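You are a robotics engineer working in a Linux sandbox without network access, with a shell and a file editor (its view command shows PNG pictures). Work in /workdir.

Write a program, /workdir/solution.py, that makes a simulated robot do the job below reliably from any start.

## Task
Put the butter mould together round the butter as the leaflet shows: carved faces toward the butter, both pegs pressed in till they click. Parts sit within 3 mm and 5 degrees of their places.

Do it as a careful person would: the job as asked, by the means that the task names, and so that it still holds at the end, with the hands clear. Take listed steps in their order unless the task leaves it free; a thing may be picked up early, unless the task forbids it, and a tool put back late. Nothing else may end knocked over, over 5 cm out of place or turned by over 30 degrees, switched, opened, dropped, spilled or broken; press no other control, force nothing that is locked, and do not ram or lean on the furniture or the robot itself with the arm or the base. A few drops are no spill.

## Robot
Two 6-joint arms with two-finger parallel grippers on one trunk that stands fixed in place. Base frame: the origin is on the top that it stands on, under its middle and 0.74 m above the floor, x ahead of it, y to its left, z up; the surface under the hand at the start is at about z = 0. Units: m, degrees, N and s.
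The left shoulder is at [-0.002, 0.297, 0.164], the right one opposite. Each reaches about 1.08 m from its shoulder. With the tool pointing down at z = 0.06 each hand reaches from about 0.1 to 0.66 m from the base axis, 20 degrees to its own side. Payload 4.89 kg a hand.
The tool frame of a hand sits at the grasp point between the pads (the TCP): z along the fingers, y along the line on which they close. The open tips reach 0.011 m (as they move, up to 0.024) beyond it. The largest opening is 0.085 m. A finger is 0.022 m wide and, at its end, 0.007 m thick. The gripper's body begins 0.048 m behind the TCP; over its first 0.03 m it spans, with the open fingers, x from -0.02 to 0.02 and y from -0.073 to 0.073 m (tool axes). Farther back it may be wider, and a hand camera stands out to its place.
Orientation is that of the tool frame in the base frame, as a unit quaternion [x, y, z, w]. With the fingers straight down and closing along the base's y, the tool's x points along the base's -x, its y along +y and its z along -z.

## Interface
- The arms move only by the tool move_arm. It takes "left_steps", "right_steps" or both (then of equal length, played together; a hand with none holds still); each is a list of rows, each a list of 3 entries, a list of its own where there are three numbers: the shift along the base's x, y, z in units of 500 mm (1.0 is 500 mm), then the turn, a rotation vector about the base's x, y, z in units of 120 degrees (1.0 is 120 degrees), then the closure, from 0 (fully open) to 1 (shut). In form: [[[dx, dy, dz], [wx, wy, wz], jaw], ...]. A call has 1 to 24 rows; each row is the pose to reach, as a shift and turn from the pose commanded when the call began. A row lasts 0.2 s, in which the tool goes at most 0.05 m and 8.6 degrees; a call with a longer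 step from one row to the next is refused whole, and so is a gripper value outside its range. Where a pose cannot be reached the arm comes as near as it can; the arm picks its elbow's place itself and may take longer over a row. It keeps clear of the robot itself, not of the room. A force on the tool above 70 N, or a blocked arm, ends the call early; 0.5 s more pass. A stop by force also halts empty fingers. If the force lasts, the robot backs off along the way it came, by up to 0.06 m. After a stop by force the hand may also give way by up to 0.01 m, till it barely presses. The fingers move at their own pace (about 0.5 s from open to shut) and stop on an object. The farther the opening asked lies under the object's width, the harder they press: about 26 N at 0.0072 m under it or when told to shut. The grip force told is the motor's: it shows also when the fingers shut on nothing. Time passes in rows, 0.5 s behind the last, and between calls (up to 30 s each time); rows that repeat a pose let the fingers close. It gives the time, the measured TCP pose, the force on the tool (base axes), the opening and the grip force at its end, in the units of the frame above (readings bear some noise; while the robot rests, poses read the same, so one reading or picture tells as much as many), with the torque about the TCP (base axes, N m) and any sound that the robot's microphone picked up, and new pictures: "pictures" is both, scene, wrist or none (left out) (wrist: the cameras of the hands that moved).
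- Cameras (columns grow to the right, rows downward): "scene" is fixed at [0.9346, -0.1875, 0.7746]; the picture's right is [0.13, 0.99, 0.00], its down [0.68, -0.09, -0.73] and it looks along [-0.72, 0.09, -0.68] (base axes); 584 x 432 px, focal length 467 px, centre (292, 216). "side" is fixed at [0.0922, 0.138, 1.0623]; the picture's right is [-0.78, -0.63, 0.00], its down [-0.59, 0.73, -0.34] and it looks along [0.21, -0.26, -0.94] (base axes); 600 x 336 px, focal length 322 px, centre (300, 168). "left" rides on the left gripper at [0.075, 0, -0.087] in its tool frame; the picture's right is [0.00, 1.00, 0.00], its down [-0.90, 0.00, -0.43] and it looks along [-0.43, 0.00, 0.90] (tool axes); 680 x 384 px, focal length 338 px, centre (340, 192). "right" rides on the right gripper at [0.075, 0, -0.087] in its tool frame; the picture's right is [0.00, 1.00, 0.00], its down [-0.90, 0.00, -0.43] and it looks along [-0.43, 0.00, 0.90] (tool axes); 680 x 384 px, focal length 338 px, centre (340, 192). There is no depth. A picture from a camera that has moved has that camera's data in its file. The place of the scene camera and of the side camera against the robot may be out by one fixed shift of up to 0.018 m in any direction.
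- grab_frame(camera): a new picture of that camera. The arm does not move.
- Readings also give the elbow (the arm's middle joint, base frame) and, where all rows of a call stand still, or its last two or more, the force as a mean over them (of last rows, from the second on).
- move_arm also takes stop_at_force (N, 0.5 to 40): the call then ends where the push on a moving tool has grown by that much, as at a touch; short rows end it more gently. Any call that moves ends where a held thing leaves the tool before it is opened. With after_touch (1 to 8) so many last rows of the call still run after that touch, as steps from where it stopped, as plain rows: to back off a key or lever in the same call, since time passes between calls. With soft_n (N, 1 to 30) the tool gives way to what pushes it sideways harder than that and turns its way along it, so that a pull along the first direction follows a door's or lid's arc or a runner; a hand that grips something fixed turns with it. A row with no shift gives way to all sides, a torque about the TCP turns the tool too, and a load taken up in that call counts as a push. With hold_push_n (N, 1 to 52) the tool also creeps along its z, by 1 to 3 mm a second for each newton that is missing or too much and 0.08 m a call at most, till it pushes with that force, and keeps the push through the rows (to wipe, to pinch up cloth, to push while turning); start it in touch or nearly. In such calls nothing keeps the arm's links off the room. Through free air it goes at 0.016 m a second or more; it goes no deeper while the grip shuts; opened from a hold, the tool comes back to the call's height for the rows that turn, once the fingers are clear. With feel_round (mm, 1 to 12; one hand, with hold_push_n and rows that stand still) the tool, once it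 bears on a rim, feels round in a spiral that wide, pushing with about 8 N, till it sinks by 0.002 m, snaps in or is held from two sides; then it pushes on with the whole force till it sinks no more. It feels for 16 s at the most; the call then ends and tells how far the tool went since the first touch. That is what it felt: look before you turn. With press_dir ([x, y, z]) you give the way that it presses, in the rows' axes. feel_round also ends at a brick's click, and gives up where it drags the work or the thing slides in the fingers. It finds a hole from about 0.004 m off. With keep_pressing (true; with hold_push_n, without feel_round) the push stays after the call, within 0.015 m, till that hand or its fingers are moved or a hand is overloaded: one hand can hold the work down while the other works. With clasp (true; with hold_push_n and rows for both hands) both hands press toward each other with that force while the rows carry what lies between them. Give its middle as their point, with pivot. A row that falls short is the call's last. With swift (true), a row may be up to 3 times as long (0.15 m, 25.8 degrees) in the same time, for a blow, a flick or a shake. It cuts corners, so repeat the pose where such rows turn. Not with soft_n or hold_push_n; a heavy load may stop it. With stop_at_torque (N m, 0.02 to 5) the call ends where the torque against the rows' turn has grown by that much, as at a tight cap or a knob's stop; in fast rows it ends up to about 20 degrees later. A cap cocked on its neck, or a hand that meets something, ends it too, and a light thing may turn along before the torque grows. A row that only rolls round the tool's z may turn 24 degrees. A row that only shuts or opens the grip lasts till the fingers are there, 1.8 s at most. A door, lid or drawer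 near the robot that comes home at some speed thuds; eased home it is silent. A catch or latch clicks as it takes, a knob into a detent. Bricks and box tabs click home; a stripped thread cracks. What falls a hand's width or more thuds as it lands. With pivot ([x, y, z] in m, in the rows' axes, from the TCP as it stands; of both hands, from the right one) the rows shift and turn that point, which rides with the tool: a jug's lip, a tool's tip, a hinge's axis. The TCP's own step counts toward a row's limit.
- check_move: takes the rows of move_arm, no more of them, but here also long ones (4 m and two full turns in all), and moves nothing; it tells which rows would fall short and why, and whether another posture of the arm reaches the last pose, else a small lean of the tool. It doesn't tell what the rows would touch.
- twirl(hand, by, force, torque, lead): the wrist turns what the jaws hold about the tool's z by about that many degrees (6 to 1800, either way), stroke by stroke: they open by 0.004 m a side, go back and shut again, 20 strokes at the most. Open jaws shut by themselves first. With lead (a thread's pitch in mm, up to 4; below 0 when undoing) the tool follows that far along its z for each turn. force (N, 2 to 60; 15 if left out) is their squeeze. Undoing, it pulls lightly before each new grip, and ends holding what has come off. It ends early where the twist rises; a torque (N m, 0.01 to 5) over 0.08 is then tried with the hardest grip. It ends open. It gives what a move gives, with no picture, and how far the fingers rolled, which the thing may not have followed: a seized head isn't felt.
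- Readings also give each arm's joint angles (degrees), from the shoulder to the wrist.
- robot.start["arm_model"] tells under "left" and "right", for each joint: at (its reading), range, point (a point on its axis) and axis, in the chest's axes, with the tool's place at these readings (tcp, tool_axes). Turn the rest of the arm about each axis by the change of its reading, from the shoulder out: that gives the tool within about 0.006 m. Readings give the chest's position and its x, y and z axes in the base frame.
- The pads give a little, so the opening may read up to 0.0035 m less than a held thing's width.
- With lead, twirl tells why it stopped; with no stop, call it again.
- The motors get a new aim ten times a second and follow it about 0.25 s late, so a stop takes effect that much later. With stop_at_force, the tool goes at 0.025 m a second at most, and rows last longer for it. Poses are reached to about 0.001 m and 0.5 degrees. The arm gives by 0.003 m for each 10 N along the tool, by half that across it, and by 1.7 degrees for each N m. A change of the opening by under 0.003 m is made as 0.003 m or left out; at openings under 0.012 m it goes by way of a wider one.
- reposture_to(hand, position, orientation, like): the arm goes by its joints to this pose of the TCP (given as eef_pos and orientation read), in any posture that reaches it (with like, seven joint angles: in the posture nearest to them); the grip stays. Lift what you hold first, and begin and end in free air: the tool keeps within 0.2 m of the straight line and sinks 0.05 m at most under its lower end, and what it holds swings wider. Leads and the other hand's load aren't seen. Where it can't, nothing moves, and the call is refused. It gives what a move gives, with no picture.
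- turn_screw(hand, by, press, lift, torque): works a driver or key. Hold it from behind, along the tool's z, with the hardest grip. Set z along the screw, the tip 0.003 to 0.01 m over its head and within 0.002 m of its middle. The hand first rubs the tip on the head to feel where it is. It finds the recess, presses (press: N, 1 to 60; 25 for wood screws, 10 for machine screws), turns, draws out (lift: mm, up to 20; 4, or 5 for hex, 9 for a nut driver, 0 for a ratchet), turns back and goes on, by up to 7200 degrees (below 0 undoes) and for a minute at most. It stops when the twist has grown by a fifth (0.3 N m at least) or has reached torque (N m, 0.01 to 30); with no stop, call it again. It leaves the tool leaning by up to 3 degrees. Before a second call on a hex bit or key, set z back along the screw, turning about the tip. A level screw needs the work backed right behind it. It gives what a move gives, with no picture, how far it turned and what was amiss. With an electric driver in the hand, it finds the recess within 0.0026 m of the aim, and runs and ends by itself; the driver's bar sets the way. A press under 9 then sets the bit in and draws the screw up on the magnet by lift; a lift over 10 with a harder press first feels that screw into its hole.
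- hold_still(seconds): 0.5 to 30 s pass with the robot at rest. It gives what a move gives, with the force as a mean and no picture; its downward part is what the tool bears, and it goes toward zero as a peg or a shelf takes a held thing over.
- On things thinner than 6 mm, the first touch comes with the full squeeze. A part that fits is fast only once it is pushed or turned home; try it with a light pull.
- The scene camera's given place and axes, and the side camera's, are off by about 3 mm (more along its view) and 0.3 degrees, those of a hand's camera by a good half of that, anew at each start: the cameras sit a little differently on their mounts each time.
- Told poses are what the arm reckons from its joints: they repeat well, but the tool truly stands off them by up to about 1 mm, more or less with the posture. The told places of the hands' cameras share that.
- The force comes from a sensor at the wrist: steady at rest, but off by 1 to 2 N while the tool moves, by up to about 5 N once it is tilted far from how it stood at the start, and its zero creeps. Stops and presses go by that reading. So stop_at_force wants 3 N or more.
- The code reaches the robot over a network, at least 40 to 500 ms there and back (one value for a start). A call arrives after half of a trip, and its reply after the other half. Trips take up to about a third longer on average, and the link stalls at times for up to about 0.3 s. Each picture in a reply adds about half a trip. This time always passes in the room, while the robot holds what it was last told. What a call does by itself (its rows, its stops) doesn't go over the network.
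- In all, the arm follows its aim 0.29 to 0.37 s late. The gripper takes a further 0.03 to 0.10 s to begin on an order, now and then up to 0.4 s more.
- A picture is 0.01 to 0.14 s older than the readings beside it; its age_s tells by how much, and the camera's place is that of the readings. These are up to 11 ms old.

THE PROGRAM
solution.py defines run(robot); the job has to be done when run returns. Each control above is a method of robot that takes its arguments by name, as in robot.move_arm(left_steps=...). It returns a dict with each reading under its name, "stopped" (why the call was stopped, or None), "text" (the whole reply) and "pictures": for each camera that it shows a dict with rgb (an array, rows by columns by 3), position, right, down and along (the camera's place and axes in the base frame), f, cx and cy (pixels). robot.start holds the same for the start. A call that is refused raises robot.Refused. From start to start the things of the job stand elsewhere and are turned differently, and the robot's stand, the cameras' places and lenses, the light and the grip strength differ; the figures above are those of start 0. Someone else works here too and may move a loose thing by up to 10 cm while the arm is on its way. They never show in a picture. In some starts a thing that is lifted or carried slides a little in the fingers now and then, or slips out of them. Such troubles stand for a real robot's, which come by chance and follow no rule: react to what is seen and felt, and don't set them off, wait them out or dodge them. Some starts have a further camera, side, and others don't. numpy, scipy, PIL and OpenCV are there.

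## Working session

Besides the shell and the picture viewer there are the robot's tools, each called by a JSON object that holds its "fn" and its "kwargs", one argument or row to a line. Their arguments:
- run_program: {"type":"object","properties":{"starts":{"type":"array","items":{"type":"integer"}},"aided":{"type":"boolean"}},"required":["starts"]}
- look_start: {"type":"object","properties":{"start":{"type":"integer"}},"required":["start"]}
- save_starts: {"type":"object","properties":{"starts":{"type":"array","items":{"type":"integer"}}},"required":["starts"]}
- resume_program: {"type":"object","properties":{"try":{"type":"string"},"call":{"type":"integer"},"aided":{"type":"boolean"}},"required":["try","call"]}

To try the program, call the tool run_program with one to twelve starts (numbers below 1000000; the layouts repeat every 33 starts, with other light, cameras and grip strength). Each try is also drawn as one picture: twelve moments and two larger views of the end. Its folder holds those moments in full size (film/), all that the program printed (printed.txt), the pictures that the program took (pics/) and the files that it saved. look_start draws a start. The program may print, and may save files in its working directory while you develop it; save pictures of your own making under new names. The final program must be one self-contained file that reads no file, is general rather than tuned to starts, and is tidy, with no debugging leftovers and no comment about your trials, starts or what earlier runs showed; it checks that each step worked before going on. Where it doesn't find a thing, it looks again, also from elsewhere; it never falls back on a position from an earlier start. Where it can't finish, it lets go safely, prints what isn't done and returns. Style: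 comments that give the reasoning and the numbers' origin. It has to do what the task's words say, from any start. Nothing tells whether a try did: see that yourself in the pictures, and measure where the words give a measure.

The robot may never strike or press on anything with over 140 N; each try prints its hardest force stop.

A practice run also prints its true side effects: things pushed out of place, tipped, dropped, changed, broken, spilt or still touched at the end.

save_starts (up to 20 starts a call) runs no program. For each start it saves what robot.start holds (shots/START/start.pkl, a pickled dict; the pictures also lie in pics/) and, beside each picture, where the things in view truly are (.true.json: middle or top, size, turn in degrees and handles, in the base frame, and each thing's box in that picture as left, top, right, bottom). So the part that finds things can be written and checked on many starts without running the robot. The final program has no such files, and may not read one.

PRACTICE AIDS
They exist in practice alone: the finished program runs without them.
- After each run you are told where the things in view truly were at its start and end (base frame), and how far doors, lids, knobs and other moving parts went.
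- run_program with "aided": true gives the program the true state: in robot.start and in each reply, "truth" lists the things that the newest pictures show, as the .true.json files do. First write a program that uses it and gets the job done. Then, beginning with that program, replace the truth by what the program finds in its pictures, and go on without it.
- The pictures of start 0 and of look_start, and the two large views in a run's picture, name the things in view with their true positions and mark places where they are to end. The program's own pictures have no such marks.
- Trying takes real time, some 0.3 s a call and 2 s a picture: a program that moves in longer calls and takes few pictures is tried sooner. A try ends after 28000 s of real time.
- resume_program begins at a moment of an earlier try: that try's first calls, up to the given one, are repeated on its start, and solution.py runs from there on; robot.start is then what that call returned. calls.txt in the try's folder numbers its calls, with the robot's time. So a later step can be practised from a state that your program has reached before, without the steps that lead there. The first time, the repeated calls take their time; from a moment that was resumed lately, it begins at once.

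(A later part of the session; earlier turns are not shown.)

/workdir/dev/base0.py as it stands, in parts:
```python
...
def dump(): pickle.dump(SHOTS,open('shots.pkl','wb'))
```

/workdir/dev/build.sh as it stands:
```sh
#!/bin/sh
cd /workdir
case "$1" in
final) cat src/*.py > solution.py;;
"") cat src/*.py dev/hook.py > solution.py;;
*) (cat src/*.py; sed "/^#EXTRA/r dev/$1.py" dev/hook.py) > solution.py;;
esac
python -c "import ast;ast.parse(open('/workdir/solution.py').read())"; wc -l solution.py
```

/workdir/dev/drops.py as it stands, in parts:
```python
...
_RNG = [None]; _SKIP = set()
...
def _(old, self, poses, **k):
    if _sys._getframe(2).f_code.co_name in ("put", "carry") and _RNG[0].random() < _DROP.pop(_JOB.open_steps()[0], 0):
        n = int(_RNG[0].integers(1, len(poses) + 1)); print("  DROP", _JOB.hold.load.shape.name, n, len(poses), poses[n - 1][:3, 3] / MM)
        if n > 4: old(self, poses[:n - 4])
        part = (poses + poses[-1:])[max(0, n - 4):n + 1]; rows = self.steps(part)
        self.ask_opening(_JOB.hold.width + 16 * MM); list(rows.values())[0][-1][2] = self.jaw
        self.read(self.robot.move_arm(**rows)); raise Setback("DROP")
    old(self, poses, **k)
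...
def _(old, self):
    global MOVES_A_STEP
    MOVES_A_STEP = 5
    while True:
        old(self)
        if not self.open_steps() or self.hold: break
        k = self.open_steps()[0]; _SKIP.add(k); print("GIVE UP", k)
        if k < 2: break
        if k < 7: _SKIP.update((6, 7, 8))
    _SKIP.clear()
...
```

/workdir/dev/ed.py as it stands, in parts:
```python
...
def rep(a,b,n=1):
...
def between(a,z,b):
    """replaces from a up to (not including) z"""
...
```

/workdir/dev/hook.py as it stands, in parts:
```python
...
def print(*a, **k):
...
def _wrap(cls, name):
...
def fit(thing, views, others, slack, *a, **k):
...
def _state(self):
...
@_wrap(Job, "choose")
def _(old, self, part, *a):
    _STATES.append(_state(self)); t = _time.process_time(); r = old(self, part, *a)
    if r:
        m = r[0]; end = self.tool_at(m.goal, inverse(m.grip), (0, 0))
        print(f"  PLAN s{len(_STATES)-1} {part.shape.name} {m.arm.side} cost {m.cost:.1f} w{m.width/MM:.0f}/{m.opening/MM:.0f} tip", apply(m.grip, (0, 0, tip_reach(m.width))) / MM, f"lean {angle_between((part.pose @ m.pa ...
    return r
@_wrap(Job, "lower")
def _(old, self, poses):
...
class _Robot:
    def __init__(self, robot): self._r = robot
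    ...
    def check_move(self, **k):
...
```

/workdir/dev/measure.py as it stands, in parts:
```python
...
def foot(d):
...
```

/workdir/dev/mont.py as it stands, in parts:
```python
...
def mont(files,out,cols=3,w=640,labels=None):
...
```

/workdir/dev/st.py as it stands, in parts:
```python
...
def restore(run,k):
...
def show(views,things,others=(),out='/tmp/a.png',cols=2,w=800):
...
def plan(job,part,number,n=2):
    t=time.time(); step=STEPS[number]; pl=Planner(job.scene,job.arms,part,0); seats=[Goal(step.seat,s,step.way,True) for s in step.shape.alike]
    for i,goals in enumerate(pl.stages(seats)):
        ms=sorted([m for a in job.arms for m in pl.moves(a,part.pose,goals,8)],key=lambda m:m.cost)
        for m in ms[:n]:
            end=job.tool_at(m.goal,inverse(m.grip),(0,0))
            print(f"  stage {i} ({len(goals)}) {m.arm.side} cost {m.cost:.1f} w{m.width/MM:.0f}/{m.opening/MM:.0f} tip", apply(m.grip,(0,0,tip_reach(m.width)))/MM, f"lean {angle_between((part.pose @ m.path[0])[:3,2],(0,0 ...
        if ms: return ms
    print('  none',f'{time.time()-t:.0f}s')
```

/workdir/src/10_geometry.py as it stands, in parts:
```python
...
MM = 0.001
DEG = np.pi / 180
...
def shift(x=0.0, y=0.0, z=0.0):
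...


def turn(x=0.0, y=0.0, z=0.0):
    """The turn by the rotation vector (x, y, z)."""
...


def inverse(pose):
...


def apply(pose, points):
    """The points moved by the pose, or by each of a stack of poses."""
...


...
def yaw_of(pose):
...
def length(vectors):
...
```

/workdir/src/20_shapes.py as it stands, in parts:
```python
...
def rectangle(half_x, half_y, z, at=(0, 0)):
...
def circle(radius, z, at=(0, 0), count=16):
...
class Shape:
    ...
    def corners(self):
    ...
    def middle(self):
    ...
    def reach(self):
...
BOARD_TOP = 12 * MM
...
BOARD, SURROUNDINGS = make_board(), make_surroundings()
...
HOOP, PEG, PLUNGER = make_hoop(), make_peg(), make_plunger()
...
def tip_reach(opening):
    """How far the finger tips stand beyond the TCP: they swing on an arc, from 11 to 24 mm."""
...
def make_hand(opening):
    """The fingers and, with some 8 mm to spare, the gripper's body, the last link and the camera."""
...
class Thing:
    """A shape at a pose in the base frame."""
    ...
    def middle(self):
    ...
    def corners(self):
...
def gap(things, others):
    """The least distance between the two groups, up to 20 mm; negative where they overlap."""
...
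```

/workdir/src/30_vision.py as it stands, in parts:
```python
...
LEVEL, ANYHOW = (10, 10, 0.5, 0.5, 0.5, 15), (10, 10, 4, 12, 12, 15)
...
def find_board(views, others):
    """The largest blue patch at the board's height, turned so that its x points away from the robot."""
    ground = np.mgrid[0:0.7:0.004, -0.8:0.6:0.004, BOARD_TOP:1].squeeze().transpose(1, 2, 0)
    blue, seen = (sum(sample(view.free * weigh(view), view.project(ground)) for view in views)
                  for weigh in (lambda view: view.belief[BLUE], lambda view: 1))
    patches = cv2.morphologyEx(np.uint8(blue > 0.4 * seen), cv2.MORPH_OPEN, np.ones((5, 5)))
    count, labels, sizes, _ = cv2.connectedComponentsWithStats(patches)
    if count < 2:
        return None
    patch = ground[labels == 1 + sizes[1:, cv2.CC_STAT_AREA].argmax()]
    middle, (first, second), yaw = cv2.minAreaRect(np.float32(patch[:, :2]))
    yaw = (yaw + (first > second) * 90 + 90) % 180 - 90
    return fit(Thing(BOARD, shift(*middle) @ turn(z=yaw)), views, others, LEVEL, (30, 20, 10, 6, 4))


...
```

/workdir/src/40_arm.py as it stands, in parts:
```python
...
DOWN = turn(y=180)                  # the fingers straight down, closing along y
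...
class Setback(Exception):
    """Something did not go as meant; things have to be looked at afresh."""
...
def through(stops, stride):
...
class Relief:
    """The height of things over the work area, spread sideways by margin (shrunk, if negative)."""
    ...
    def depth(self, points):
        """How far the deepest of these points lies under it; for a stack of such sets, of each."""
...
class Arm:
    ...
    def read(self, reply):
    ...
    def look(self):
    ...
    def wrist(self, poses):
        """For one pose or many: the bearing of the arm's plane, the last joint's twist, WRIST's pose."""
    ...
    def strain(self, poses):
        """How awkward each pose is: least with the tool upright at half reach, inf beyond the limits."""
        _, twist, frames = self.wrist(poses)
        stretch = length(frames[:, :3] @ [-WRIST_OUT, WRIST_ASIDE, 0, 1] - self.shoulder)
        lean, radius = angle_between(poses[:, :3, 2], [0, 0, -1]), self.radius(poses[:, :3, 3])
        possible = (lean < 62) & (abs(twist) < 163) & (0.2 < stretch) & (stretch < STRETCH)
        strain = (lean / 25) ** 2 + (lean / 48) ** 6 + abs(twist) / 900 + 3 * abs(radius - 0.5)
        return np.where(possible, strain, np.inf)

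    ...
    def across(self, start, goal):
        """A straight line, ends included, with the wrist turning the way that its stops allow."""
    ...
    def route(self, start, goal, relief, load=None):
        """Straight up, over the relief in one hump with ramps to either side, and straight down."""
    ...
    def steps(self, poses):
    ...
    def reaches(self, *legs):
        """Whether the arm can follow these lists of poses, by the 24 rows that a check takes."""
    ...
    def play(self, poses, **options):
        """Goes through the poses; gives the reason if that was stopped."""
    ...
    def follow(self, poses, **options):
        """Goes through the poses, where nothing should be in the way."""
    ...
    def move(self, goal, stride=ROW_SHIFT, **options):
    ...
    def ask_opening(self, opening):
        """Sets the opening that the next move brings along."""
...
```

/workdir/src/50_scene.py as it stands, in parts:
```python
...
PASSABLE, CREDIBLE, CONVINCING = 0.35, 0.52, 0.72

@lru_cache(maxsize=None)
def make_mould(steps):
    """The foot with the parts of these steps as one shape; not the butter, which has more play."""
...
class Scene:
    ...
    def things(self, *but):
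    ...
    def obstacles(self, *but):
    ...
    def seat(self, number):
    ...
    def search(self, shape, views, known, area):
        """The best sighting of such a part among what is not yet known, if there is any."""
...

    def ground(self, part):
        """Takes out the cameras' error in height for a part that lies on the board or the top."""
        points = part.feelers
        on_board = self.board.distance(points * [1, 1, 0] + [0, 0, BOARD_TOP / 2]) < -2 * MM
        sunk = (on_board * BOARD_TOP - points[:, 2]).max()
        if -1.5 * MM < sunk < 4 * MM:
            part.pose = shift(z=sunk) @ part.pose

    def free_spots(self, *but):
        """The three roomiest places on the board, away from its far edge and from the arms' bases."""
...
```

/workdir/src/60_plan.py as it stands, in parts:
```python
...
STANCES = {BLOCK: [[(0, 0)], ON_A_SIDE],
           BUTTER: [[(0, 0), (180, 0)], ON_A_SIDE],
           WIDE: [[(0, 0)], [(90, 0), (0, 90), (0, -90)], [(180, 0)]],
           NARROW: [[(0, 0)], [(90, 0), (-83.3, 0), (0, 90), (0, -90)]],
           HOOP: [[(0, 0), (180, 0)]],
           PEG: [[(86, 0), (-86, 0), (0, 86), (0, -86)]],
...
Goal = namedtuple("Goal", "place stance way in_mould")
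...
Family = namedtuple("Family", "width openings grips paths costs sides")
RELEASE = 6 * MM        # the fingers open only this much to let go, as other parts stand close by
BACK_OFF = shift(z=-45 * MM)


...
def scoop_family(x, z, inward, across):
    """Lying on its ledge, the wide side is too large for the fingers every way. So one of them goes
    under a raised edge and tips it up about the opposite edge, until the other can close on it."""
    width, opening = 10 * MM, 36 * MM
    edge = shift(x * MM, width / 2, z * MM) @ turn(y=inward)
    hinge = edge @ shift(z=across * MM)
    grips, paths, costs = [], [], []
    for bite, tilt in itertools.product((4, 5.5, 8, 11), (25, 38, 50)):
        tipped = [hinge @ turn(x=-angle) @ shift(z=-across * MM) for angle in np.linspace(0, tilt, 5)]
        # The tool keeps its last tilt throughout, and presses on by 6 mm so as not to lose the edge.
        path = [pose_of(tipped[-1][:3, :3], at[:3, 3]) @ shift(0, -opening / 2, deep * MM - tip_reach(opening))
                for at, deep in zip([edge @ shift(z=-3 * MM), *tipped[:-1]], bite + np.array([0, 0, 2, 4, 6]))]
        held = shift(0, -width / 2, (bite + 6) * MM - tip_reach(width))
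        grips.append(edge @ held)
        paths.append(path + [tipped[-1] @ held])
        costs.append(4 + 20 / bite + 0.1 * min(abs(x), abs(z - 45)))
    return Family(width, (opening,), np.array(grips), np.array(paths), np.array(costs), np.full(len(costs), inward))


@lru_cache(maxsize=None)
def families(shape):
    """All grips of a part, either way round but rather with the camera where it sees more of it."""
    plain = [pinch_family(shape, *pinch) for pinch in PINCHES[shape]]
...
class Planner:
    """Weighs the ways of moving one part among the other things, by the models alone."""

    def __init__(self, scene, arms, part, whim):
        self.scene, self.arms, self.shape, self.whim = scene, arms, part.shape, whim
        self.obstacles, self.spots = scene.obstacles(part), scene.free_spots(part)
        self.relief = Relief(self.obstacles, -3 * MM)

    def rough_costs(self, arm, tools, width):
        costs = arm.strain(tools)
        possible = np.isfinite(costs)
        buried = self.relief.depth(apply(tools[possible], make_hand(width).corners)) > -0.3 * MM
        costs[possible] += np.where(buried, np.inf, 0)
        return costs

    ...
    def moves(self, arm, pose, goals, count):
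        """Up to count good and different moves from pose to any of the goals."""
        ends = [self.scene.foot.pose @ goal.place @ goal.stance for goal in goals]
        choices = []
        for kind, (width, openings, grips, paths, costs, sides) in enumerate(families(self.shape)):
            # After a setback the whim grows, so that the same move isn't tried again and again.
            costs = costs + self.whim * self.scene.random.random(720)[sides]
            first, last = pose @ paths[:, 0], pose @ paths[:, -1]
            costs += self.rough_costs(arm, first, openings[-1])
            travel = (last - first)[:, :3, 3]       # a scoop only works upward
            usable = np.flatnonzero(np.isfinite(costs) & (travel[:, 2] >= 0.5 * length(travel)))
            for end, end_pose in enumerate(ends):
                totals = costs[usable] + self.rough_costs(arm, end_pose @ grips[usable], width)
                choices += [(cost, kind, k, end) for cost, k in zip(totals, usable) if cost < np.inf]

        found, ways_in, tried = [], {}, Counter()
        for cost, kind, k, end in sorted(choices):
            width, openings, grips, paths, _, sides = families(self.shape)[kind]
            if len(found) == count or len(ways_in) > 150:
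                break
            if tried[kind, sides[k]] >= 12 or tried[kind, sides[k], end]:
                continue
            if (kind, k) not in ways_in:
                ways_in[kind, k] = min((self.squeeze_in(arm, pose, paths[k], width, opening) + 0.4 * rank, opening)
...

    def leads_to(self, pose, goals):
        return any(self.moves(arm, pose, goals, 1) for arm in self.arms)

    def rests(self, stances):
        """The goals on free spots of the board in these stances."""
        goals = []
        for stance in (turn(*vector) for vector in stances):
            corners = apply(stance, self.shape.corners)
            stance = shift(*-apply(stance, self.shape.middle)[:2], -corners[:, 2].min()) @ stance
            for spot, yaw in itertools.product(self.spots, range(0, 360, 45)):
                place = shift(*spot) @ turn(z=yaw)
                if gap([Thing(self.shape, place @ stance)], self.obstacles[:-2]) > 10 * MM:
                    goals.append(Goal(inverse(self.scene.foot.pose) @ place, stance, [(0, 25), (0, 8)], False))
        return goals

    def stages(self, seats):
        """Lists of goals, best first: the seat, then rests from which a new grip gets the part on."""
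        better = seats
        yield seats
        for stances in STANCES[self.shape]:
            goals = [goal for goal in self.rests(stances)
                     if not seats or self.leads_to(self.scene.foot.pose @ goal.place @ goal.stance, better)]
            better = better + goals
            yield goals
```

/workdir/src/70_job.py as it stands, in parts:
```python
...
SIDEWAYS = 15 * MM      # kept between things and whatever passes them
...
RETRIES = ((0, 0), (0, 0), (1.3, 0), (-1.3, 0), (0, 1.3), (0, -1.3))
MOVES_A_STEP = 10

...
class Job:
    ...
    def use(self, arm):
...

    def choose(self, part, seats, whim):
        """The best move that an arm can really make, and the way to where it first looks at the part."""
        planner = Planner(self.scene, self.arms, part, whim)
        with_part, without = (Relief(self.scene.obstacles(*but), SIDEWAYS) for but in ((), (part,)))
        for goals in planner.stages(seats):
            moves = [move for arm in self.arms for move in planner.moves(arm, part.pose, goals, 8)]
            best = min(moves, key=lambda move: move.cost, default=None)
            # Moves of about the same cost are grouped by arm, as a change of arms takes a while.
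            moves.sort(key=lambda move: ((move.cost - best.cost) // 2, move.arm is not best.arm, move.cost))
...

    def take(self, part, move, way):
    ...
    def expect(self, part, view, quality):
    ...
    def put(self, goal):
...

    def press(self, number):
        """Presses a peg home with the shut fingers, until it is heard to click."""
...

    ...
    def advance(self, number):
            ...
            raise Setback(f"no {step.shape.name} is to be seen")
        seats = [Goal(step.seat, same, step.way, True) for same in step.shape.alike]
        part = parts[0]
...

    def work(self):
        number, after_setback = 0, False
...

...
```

```bash
cd /workdir; cut -c1-130 runs/018_start19/log.txt | grep -v "state\|align\|confirm\|check\|search" | tail -n 29; python dev/fits.py 018_start19 /tmp/a.png 3 600 28 29 36 37; python dev/fits.py 018_start7 /tmp/b.png 2 700 13 14
```

```text
     lowered 2.7 [-0.2 -1.1  0.5] 
       grip 16.0 -> 16.1 F0.5 [ 0.2 -0.3  0.8]
scoop 1 ok
   found wide side [ 230.  -155.    20.8] up [ 0.  -9.9  1.2] yaw 90 q0.84 cpu4
  PLAN s8 wide side left cost 118.7 w10/36 tip [38.  0. 73.] lean 40>0 SCOOP rest [321.8  17.4] up [1. 0. 0.] cpu18 t 342.7
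       take wide side v43-43 e0.94 c0.99 n125 moved [ 0.7  1.2 -0.1] [-0.2 -0.2  0.6]
       take wide side v43-44 e0.92 c0.99 n252 moved [-0.3  0.4  0.2] [ 0.  -0.   0.1]
       take wide side v45-45 e0.89 c0.98 n110 moved [0.3 0.2 0.3] [0.3 0.2 0.1]
       grip 1.0 -> 0.0 F23.7 [-0.3  0.   1.5]
       grip 36.0 -> 36.0 F0.1 [-0.4  0.1  1.1]
scoop 0 the fingers missed the wide side
  PLAN s10 wide side left cost 14.7 w10/36 tip [ 0.  0. 73.] lean 33>35 SCOOP rest [ 220.1 -154.3] up [ 0.  -0.6  0.8] cpu1 t 412.
       take wide side v50-50 e0.93 c1.00 n104 moved [ 0.2 -0.1  1.5] [0.4 0.2 0.3]
       take wide side v50-51 e0.94 c0.99 n196 moved [-0.1 -0.8  0.1] [ 0.  -0.1 -0. ]
       take wide side v52-52 e0.91 c0.81 n78 moved [-0.  -0.6  0.2] [-0.  -0.1 -0.1]
       grip 1.0 -> 10.3 F31.0 [-1.  -1.7  3. ]
     lowered -0.3 [-0.6 -0.2  1.2] 
       grip 16.0 -> 16.3 F0.0 [-1.2  0.2  0.4]
scoop 2 ok
   found wide side [ 234.8 -153.9   20.6] up [ 0.  -9.9  1.2] yaw 89 q0.83 cpu4
  PLAN s12 wide side left cost 118.8 w10/36 tip [38.  0. 73.] lean 40>0 SCOOP rest [321.8  17.4] up [1. 0. 0.] cpu18 t 470.7
       take wide side v57-57 e0.96 c0.99 n125 moved [ 0.8  0.9 -0.1] [-0.  -0.1  0.7]
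       take wide side v57-58 e0.94 c0.99 n252 moved [-0.1  0.4  0.2] [-0.1 -0.1  0.1]
       take wide side v59-59 e0.88 c0.99 n119 moved [0.  0.1 0.4] [ 0.4  0.2 -0. ]
       grip 1.0 -> 0.0 F25.1 [-0.1  0.3  1.3]
       grip 36.0 -> 36.0 F0.1 [0.  0.1 1.3]
scoop 1 the fingers missed the wide side
Not done: rosette block, butter, wide side, wide side, narrow side, narrow side, hoop, peg, peg, plunger
cpu 95
```

View /tmp/a.png

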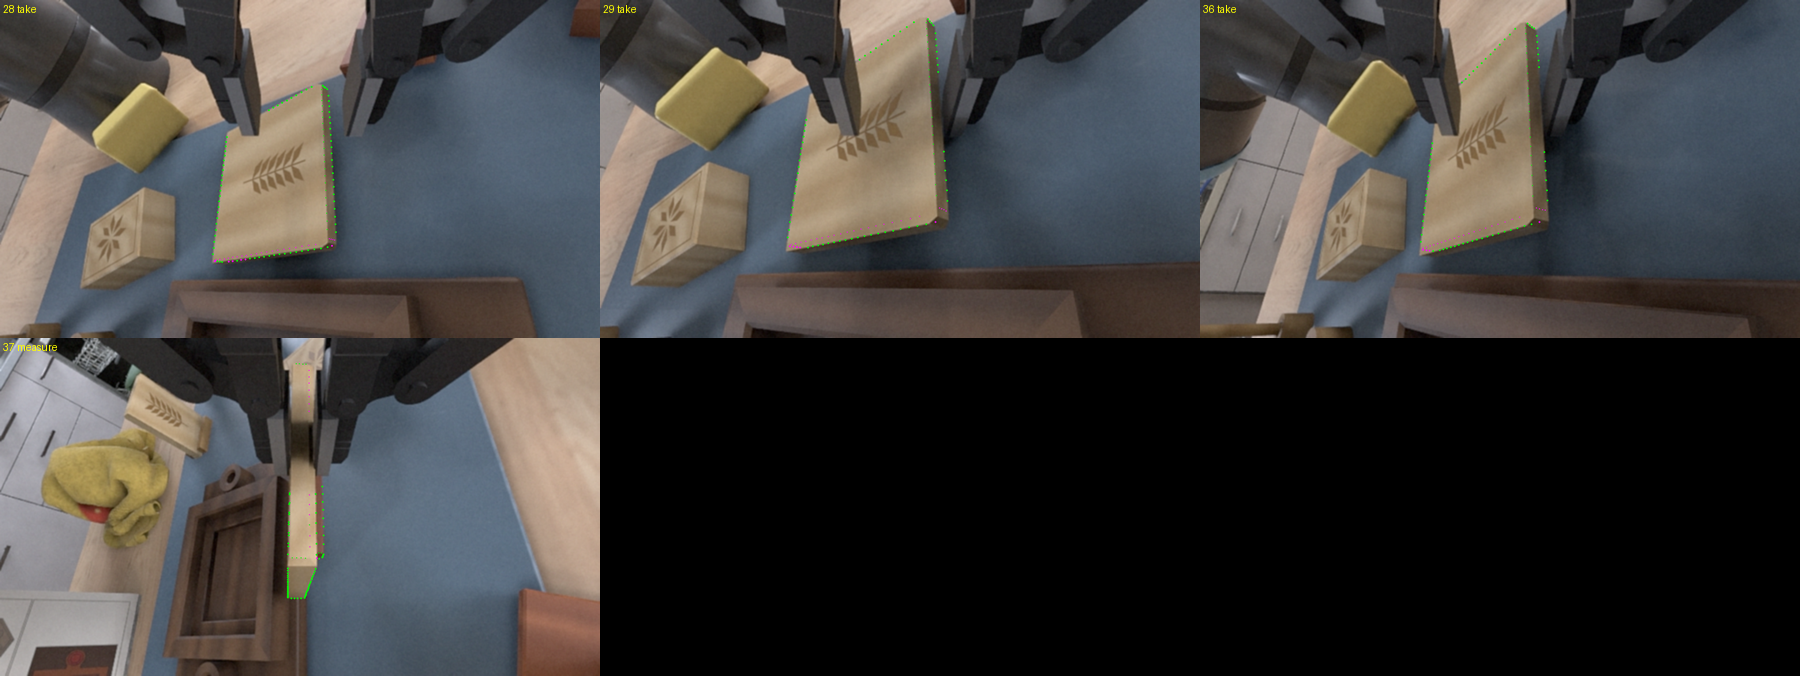

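View /tmp/b.png

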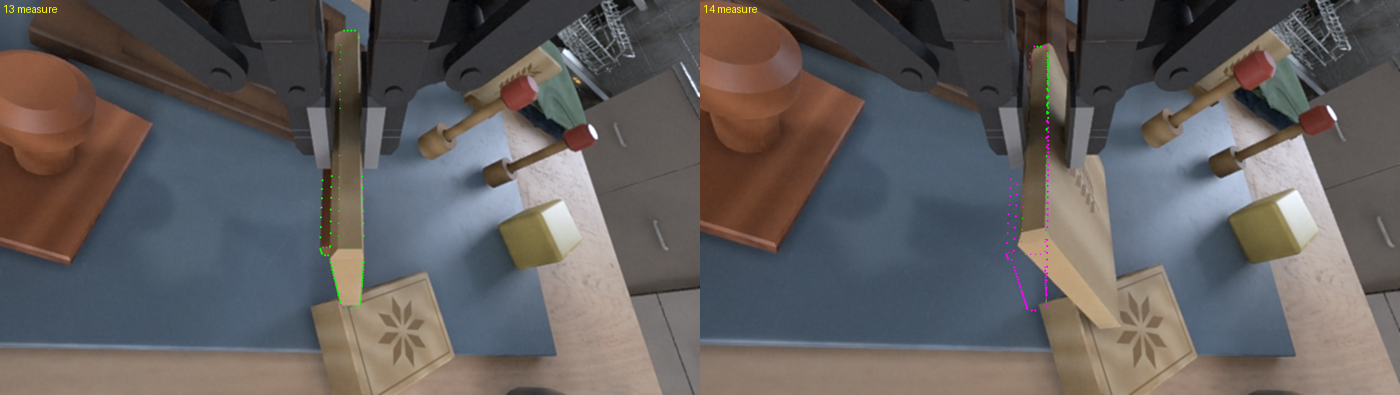

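```bash
cd /workdir; cat > dev/reach.py <<'EOF'
def _lab(self):
    rng = np.random.default_rng(1); out = []; relief = Relief([Thing(BOARD, shift(.32, -.135, .06))], SIDEWAYS)
    for arm in self.arms:
        self.use(arm); arm.follow(arm.across(arm.pose, shift(.35, -.135, .25) @ DOWN)); n = 0
        while n < 450:
            a, l = rng.uniform(0, 7), rng.choice([0, 15, 30, 45, 45, 58])
            pose = shift(rng.uniform(.12, .52), rng.uniform(-.52, .25), .03) @ turn(l * np.cos(a), l * np.sin(a)) @ turn(z=rng.uniform(0, 360)) @ DOWN
            if not np.isfinite(arm.strain(pose[None])): continue
            n += 1; way = arm.route(arm.pose, pose, relief); way = way[::-(len(way) // 23 + 1)][::-1]
            try: t = arm.robot._r.check_move(**arm.steps(way))["text"]
            except arm.robot.Refused as e: t = "fall short REFUSED" + str(e)
            out.append((arm.side, pose, len(way), t))
    _pk.dump(out, open("reach.pkl", "wb"))
Job.work = _lab
EOF
dev/build.sh reach
```

```text
1893 solution.py
```

{"fn": "run_program", "kwargs": {
  "starts": [7],
  "aided": true
}}

```text
start 7: the program ran to its end; ended at 145 s after 911 calls; force stops 0; side effects: none; picture: runs/019_start7/film.png
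truly, at the start (base frame, m): carved rosette block middle [0.171, -0.239, 0.027], turned -70.0 degrees; cold butter pat middle [0.275, -0.449, 0.035], turned 117.0 degrees; wide mould side middle [0.448, 0.065, 0.057], turned -90.0 degrees; wide mould side middle [0.363, 0.125, 0.057], turned -90.0 degrees; narrow mould side middle [0.448, -0.315, 0.057], turned -90.0 degrees; narrow mould side middle [0.448, -0.415, 0.057], turned -90.0 degrees; mould hoop middle [0.203, 0.147, 0.02], turned 105.0 degrees; butter plunger middle [0.232, -0.061, 0.044], turned 169.0 degrees; locking peg middle [0.34, -0.315, 0.064], turned -90.0 degrees; locking peg middle [0.34, -0.415, 0.064], turned -90.0 degrees; butter mould leaflet middle [0.625, 0.101, 0.133], turned -93.0 degrees; yellow t-shirt middle [0.608, -0.295, 0.032], its own corners (two of the hem, then the upper outer ends) [[0.547, -0.298, 0.002], [0.601, -0.292, 0.001], [0.642, -0.396, 0.001], [0.558, -0.217, 0.001]], the middle of its top edge [0.691, -0.304, 0.003], 19% lying open; folded green t-shirt middle [0.595, -0.62, 0.031], turned 91.0 degrees; folded blue t-shirt middle [0.585, -0.624, 0.01], turned 89.0 degrees; butter mould foot middle [0.35, -0.135, 0.027], turned -90.0 degrees; blue dairy board middle [0.32, -0.135, 0.018], turned -90.0 degrees
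truly, at the end (base frame, m): carved rosette block middle [0.171, -0.239, 0.027], turned -70.0 degrees; cold butter pat middle [0.275, -0.449, 0.035], turned 117.0 degrees; wide mould side middle [0.448, 0.065, 0.057], turned -90.0 degrees; wide mould side middle [0.363, 0.125, 0.057], turned -90.0 degrees; narrow mould side middle [0.448, -0.315, 0.057], turned -90.0 degrees; narrow mould side middle [0.448, -0.415, 0.057], turned -90.0 degrees; mould hoop middle [0.203, 0.147, 0.02], turned 105.0 degrees; butter plunger middle [0.232, -0.061, 0.044], turned 169.0 degrees; locking peg middle [0.34, -0.315, 0.064], turned -90.0 degrees; locking peg middle [0.34, -0.415, 0.064], turned -90.0 degrees
Not done: rosette block, butter, wide side, wide side, narrow side, narrow side, hoop, peg
```

```bash
cd /workdir; cat > /tmp/t.py <<'EOF'
exec(open('/workdir/dev/st.py').read()); import re
job=restore('017_start7',0); D=pickle.load(open(sorted(glob.glob('/workdir/runs/*/reach.pkl'))[-1],'rb')); ims=[]
for arm in job.arms:
    C=Counter(); im=np.full((520,800,3),255,np.uint8); px=lambda p:(int(400-(p[1]+.13)*600),int(460-p[0]*600))
    for side,pose,n,t in D:
        if side!=arm.side: continue
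        b,tw,fr=arm.wrist(pose); why='ok'
        if 'fall short' in t:
            m=re.search(r'row ([\d, ]+) \(row \d+: ([^;]*)',t); why=(m.group(2)[:30] if m else t[:40])+(' END' if m and str(n) in m.group(1).split(', ') else '')
            if 'joint' in why: print(side,why,round(b),round(tw),pose[:3,3]/MM,pose[:3,2]*10)
        C[why]+=1
        cv2.circle(im,px(fr[:3,3]),3 if why=='ok' else 6,(0,170,0) if why=='ok' else (255,0,0) if 'body' in why else (0,0,255) if 'other' in why else (200,0,200),-1 if 'END' in why or why=='ok' else 1)
    for p in ((0,0),(.06,.42),(.06,-.42)): cv2.circle(im,px(p),12,(0,0,0),2)
    cv2.rectangle(im,px((.16,-.475)),px((.48,.205)),(0,0,0),1); ims.append(im); print(arm.side,arm.shoulder,dict(C))
mont(ims,'/tmp/a.png',2,800,['right','left'])
EOF
python /tmp/t.py | cut -c1-330 | tail -n 30
```

```text
right [ 0.1 -0.4  0.2] {'the arm would meet the other a END': 17, 'ok': 416, "the arm would meet the robot's END": 15, 'the arm would meet the other a': 2}
left joint 3 at its end (1 is at th END -70 -129 [ 384.9 -287.6   30. ] [ 6.4  5.6 -5.3]
left [0.1 0.4 0.2] {'ok': 414, "the arm would meet the robot's END": 14, 'the arm would meet the other a END': 21, 'joint 3 at its end (1 is at th END': 1}
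```

View /tmp/a.png

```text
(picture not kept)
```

```bash
cd /workdir; cat > /tmp/e.py <<'EOF'
import sys; sys.path.insert(0,'/workdir/dev')
from ed import *
rep('''        strain = (lean / 25) ** 2''','''        # The wrist has to stay ahead of the trunk and away from the other arm's shoulder.
        possible &= (frames[:, 0, 3] > 0.08) & (self.radius(frames[:, :2, 3] * [1, -1]) > 0.2)
        strain = (lean / 25) ** 2''')
rep('''    return fit(Thing(BOARD, shift(*middle) @ turn(z=yaw)), views, others, LEVEL, (30, 20, 10, 6, 4))''',
'''    guess = Thing(BOARD, shift(*middle) @ turn(z=yaw))
    return fit(guess, views, others, (10, 10, 0.001, 0.001, 0.001, 15), (30, 20, 10, 6, 4))''')
between('    width, opening = 10 * MM, 36 * MM','@lru_cache(maxsize=None)\ndef families','''    width, opening = 10 * MM, 36 * MM
    edge = shift(x * MM, width / 2, z * MM) @ turn(y=inward)
    grips, paths, costs = [], [], []
    for bite, tilt in itertools.product((5, 6.5, 9, 12), (20, 30, 38, 45)):
        # The tool keeps its last tilt throughout. So as not to lose the edge, it pushes the part
        # ahead (mm) as it rises, and works deeper under it (mm).
        path = []
        for share, ahead, deeper in ((0, -5, 0), (0, 4, 0), (0.25, 8, 2), (0.5, 12, 4), (0.75, 15, 6), (1, 16, 6)):
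            tipped = edge @ shift(z=(across + ahead) * MM) @ turn(x=-share * tilt) @ shift(z=-across * MM)
            path.append(tipped @ turn(x=(share - 1) * tilt)
                        @ shift(0, -opening / 2, (bite + deeper) * MM - tip_reach(opening)))
        path[-1] = path[-1] @ shift(y=(opening - width) / 2)      # at last, midway between the pads
        grips.append(edge @ inverse(tipped) @ path[-1])
        paths.append(path)
        costs.append(4 + 20 / bite + 0.1 * min(abs(x), abs(z - 45)))
    return Family(width, (opening,), np.array(grips), np.array(paths), np.array(costs), np.full(len(costs), inward))


''')
between('''            first, last = pose @ paths[:, 0]''','''                totals = costs''','''            first, last = pose @ paths[:, 0], pose @ paths[:, -1]
            costs += self.rough_costs(arm, first, openings[-1])
            if paths.shape[1] > 1:
                # A scoop only works upward. With a friction of about 0.5 on both pad and board, the
                # edge stays on a pad that slopes by less than twice 26 degrees.
                costs[(last[:, 2, 3] - first[:, 2, 3] < 10 * MM) | (abs(first[:, 2, 1]) < np.cos(47 * DEG))] = np.inf
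            usable = np.flatnonzero(np.isfinite(costs))
            for end, end_pose in enumerate(ends) if len(usable) else ():
''')
between('    def __init__(self, scene, arms, part, whim):','    def rough_costs','''    def __init__(self, scene, arms, part, seats, whim):
        self.scene, self.arms, self.part, self.shape, self.whim = scene, arms, part, part.shape, whim
        self.obstacles, self.spots = scene.obstacles(part), scene.free_spots(part)
        self.relief = Relief(self.obstacles, -3 * MM)
        self.useful = seats         # the goals known to get the part on; none if any will do

''')
between('    def leads_to(self, pose, goals):','    def rests(','''    def gets_on(self, pose):
        return any(self.moves(arm, pose, self.useful, 1) for arm in self.arms)

''')
between('    def stages(self, seats):',None,'''    def stages(self):
        """Lists of goals, best first: the seat, then rests from which a new grip gets the part on."""
        only_aside = not self.useful
        yield self.useful
        for stances in STANCES[self.shape]:
            goals = [goal for goal in self.rests(stances)
                     if only_aside or self.gets_on(self.scene.foot.pose @ goal.place @ goal.stance)]
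            self.useful = self.useful + goals
            yield goals

    def slides(self):
        """Ways to push the part along with both finger tips, straight on or round a bend, through
        free room. Gives the tool's poses and the part's last one."""
        part, others, relief = self.part, self.scene.things(self.part), Relief(self.obstacles, 3 * MM)
        hand, level_axis = make_hand(PUSH_OPENING), part.pose[:2, abs(part.pose[2, :3]).argmin()]
        least_gap = min(gap([part], others), 5 * MM) - 1 * MM

        def overhang(thing):        # it should stay well on the board
            return max(-40 * MM, *abs(apply(inverse(self.scene.board.pose), thing.middle))[:2] - BOARD.corners[0, :2])

        for heading, radius, roll in itertools.product(range(0, 360, 90), (0.04, -0.04, 0.1, -0.1, 9), (0, 180)):
            frame = shift(*part.middle[:2]) @ turn(z=np.arctan2(*level_axis[::-1]) / DEG + heading)
            behind, aside, _ = apply(inverse(frame), part.corners).min(0)
            # The fingers come down 5 mm behind it, toward the outside of the bend.
            tool = frame @ shift(behind - 16 * MM, aside * 0.018 / radius) @ turn(z=roll) @ DOWN
            centre = frame @ shift(y=radius)
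            sweep = np.array([centre @ turn(z=way / radius / DEG) @ inverse(centre) for way in np.arange(9) * 10 * MM])
            tool = shift(z=relief.depth(apply(tool, hand.corners)) + 2 * MM) @ tool
            if gap([Thing(hand, frame @ shift(9 * MM, 0, 3 * MM) @ inverse(frame) @ tool)], [part]) > 0:
                continue
            for count, moved in enumerate(sweep[1:], 2):
                there = Thing(part.shape, moved @ part.pose)
                if (gap([there], others) < least_gap or overhang(there) > overhang(part) + 5 * MM
                        or gap([Thing(hand, moved @ tool)], self.obstacles) < 1 * MM):
                    break
                yield sweep[:count] @ tool, there.pose

    def pushes(self):
        """For a part that no hand can grip: pushes (arm, tool poses) after which one can, the
        longest first, and then those that bring it nearest to a free spot."""
        def remoteness(slide):
            return length(self.spots - apply(slide[1], self.shape.middle)).min() + 0.02 * self.scene.random.random()

        slides = sorted((slide for slide in self.slides() if len(slide[0]) > 2), key=remoteness)
        helpful = (slide for slide in slides if self.gets_on(slide[1]))
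        for tools, _ in itertools.chain(helpful, slides):
            yield from ((arm, list(tools)) for arm in self.arms if np.isfinite(arm.strain(tools)).all())
''')
rep('''after which one can, the
        longest first, and then those that bring it nearest to a free spot."""''','''after which one can, then
        the others, each with those first that bring it nearest to a free spot."""''')
rep('''    def choose(self, part, seats, whim):''','''    def choose(self, planner):''')
rep('''        planner = Planner(self.scene, self.arms, part, whim)
''','''        part = planner.part
''')
rep('planner.stages(seats)','planner.stages()')
rep('BACK_OFF = shift(z=-45 * MM)\n','PUSH_OPENING = 30 * MM\nBACK_OFF = shift(z=-45 * MM)\n')
rep('''    def press(self, number):''','''    def push(self, planner):
        """Slides a part that no hand can grip to a better place, if there is a way."""
        relief = Relief(self.scene.obstacles(), SIDEWAYS)
        for arm, tools in itertools.islice(planner.pushes(), 12):
            self.use(arm)
            if arm.reaches(way := arm.route(arm.pose, tools[0] @ BACK_OFF, relief), tools):
                arm.ask_opening(PUSH_OPENING)
                arm.follow(way)
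                self.expect(planner.part, arm.look(), PASSABLE)
                self.scene.loose.remove(planner.part)
                arm.play(through([arm.pose, *tools], 4 * MM), stop_at_force=6)
                return arm.move(arm.pose @ BACK_OFF, 6 * MM)

    def press(self, number):''')
between('''        seats = [Goal(step.seat, same''','''    def work(self):''','''        part = scene.in_the_way(parts[0], number)
        seats = [] if part else [Goal(step.seat, same, step.way, True) for same in step.shape.alike]
        self.shift_part(part or parts[0], seats, number)

    def shift_part(self, part, seats, number):
        """Takes the part to one of the seats or a stage nearer; without seats, just out of the way."""
        scene, self.unchecked = self.scene, part.middle
        planner = Planner(scene, self.arms, part, seats, 0.7 * self.setbacks[number])
        plan = self.choose(planner)
        if not plan:
            last = max(scene.seated, default=0)
            if last > number and length(part.middle[:2] - scene.foot.middle[:2]) < 50 * MM:
                scene.loose.append(scene.seated.pop(last))      # later parts wall it in
                return self.shift_part(scene.loose[-1], [], last)
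            self.push(planner)
            raise Setback(f"no hand could grip the {part.shape.name} as it lay")
        try:
            self.take(part, *plan)
        except Setback:
            scene.loose.remove(part)
            raise
        clicks = self.arm.clicks
        self.put(plan[0].goal)
        if part.shape is PEG and plan[0].goal.in_mould and self.arm.clicks > clicks:
            self.clicked.add(number)

''')
rep('''    def ground(self, part):''','''    def in_the_way(self, part, number):
        """The uppermost other loose part that lies on this one or over its place, if any does."""
        points = np.vstack([part.feelers, apply(self.seat(number), part.shape.feelers)])
        return max((other for other in self.loose
                    if other is not part and Relief([other], -3 * MM).depth(points) > 5 * MM),
                   key=lambda other: other.middle[2], default=None)

    def ground(self, part):''')
rep('MOVES_A_STEP = 10','MOVES_A_STEP = 14')
rep('''def _(old, self, part, *a):
    _STATES.append(_state(self)); t = _time.process_time(); r = old(self, part, *a)
''','''def _(old, self, planner):
    part = planner.part; _STATES.append(_state(self)); t = _time.process_time(); r = old(self, planner)
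    if not r: print(f"  NOPLAN s{len(_STATES)-1} {part.shape.name} cpu{_time.process_time()-t:.0f}")
''')
rep('''@_wrap(Job, "lower")''','''@_wrap(Job, "push")
def _(old, self, planner):
    t = _time.process_time(); old(self, planner); print("  PUSH", planner.part not in self.scene.loose, self.arm.pose[:3, 3] / MM, f"cpu{_time.process_time()-t:.0f}")
@_wrap(Job, "lower")''')
s=open('/workdir/dev/st.py').read()
s=s.replace("pl=Planner(job.scene,job.arms,part,0); seats=[Goal(step.seat,s,step.way,True) for s in step.shape.alike]","seats=[Goal(step.seat,s,step.way,True) for s in step.shape.alike]; pl=Planner(job.scene,job.arms,part,seats,0)").replace("pl.stages(seats)","pl.stages()")
s+='''    sl=list(pl.slides()); print('  slides',len(sl),f'{time.time()-t:.0f}s')
    for arm,tools in itertools.islice(pl.pushes(),1):
        end=tools[-1]@inverse(tools[0])@part.pose; print('  push',arm.side,apply(end,part.shape.middle)/MM,round(yaw_of(end)),pl.gets_on(end),f'{time.time()-t:.0f}s'); part.pose=end
'''
open('/workdir/dev/st.py','w').write(s)
EOF
python /tmp/e.py; cat > /tmp/t.py <<'EOF'
exec(open('/workdir/dev/st.py').read())
job=restore('017_start19',8); part=job.scene.loose[-1]; job.scene.board.pose=shift(.32,-.135); print(part.shape.name,part.middle/MM); plan(job,part,2,1)
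rng=np.random.default_rng(0); n=0
while n<12:
    part.pose=shift(rng.uniform(.2,.47),rng.uniform(-.3,.2),BOARD_TOP)@turn(z=rng.uniform(0,360))@shift(0,-.045,.005)@turn(x=-83.3)
    if gap([part],job.scene.things(part))<0: continue
    n+=1; print(part.middle/MM,round(yaw_of(part.pose)),job.scene.in_the_way(part,2)); plan(job,part,2,1)
EOF
python /tmp/t.py
```

```text
wide side [477.6  20.2  21.2]
  stage 2 (48) left cost 16.7 w10/36 tip [-28.8  -0.   73. ] lean 48>0 [-1.  0.  0.] SCOOP 10s
[314.8  10.1  19.4] -2 None
  stage 0 (1) right cost 18.1 w10/36 tip [-22.    0.   73.3] lean 45>0 [0. 0. 1.] SCOOP 0s
[450.4 184.   19.4] 5 None
  stage 0 (1) left cost 14.6 w10/36 tip [ 0.   0.  70.8] lean 45>0 [0. 0. 1.] SCOOP 0s
[433.2 190.6  19.4] -15 None
  stage 0 (1) left cost 14.6 w10/36 tip [ 0.   0.  70.8] lean 45>0 [0. 0. 1.] SCOOP 0s
[ 468.6 -142.    19.4] 66 None
  none 14s
  slides 28 15s
  push right [ 470.  -112.7   19.4] 109 True 15s
[458.8 162.9  19.4] -91 None
  stage 2 (48) left cost 15.8 w10/36 tip [-28.8  -0.   25. ] lean 45>0 [-1.  0.  0.] SCOOP 10s
[ 219.9 -264.8   19.4] -47 None
  none 15s
  slides 141 16s
  push left [ 196.7 -297.1   19.4] -24 True 20s
[463.  -48.2  19.4] -89 None
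  stage 2 (48) right cost 16.0 w10/36 tip [28.8 -0.  73. ] lean 45>0 [1. 0. 0.] SCOOP 11s
[ 206.5 -218.3   19.4] -42 None
  stage 0 (1) left cost 18.4 w10/36 tip [-22.    0.   73.3] lean 45>0 [0. 0. 1.] SCOOP 0s
[ 219.9 -176.8   19.4] -153 None
  stage 0 (1) left cost 16.4 w10/36 tip [ 0.   0.  73.3] lean 45>0 [0. 0. 1.] SCOOP 0s
[306.4 196.   19.4] -27 None
  stage 0 (1) left cost 14.9 w10/36 tip [ 0.   0.  70.8] lean 45>0 [0. 0. 1.] SCOOP 0s
[ 236.9 -143.7   19.4] -102 None
  none 16s
  slides 34 17s
  push right [ 232.7 -163.3   19.4] -102 False 18s
[ 225.6 -297.6   19.4] 116 None
  none 19s
  slides 160 21s
  push left [ 198.7 -310.9   19.4] 116 True 24s
```

```bash
cd /workdir; cat > /tmp/e.py <<'EOF'
import sys; sys.path.insert(0,'/workdir/dev')
from ed import *
rep('(20, 30, 38, 45)','(20, 30, 38, 48, 58)')
between('''            first, last = pose @ paths[:, 0]''','''            usable = np''','''            costs += self.rough_costs(arm, pose @ paths[:, 0], openings[-1])
            if paths.shape[1] > 1:
                costs += scoop_costs(pose @ paths, at_top=sides[0] == 180)
''')
rep('''@lru_cache(maxsize=None)
def families''','''def scoop_costs(paths, at_top):
    """A scoop only works upward. With a friction of about 0.5 on both pad and board, the edge is
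    sure to stay on a pad that slopes by up to 47 degrees. At the top edge a steeper one is worth a
    try, as it otherwise pushes the part away from whatever keeps the hand from leaning."""
    too_steep = np.maximum(0, np.arccos(abs(paths[:, 0, 2, 1])) / DEG - 47)
    upward = paths[:, -1, 2, 3] - paths[:, 0, 2, 3] > 10 * MM
    return np.where(upward & (too_steep <= 20 * at_top), 0.8 * too_steep, np.inf)


@lru_cache(maxsize=None)
def families''')
rep('MOVES_A_STEP = 5','MOVES_A_STEP = 9')
rep('''n = int(_RNG[0].integers(1, len(poses) + 1));''','''n = int(_RNG[0].choice([i + 1 for i, p in enumerate(poses) if length((p - poses[0])[:2, 3]) > 5 * MM] or [1]));''')
rep('''print("  DROP",''','''print("  DROP", ''')
EOF
python /tmp/e.py; dev/build.sh drops
```

```text
1999 solution.py
```

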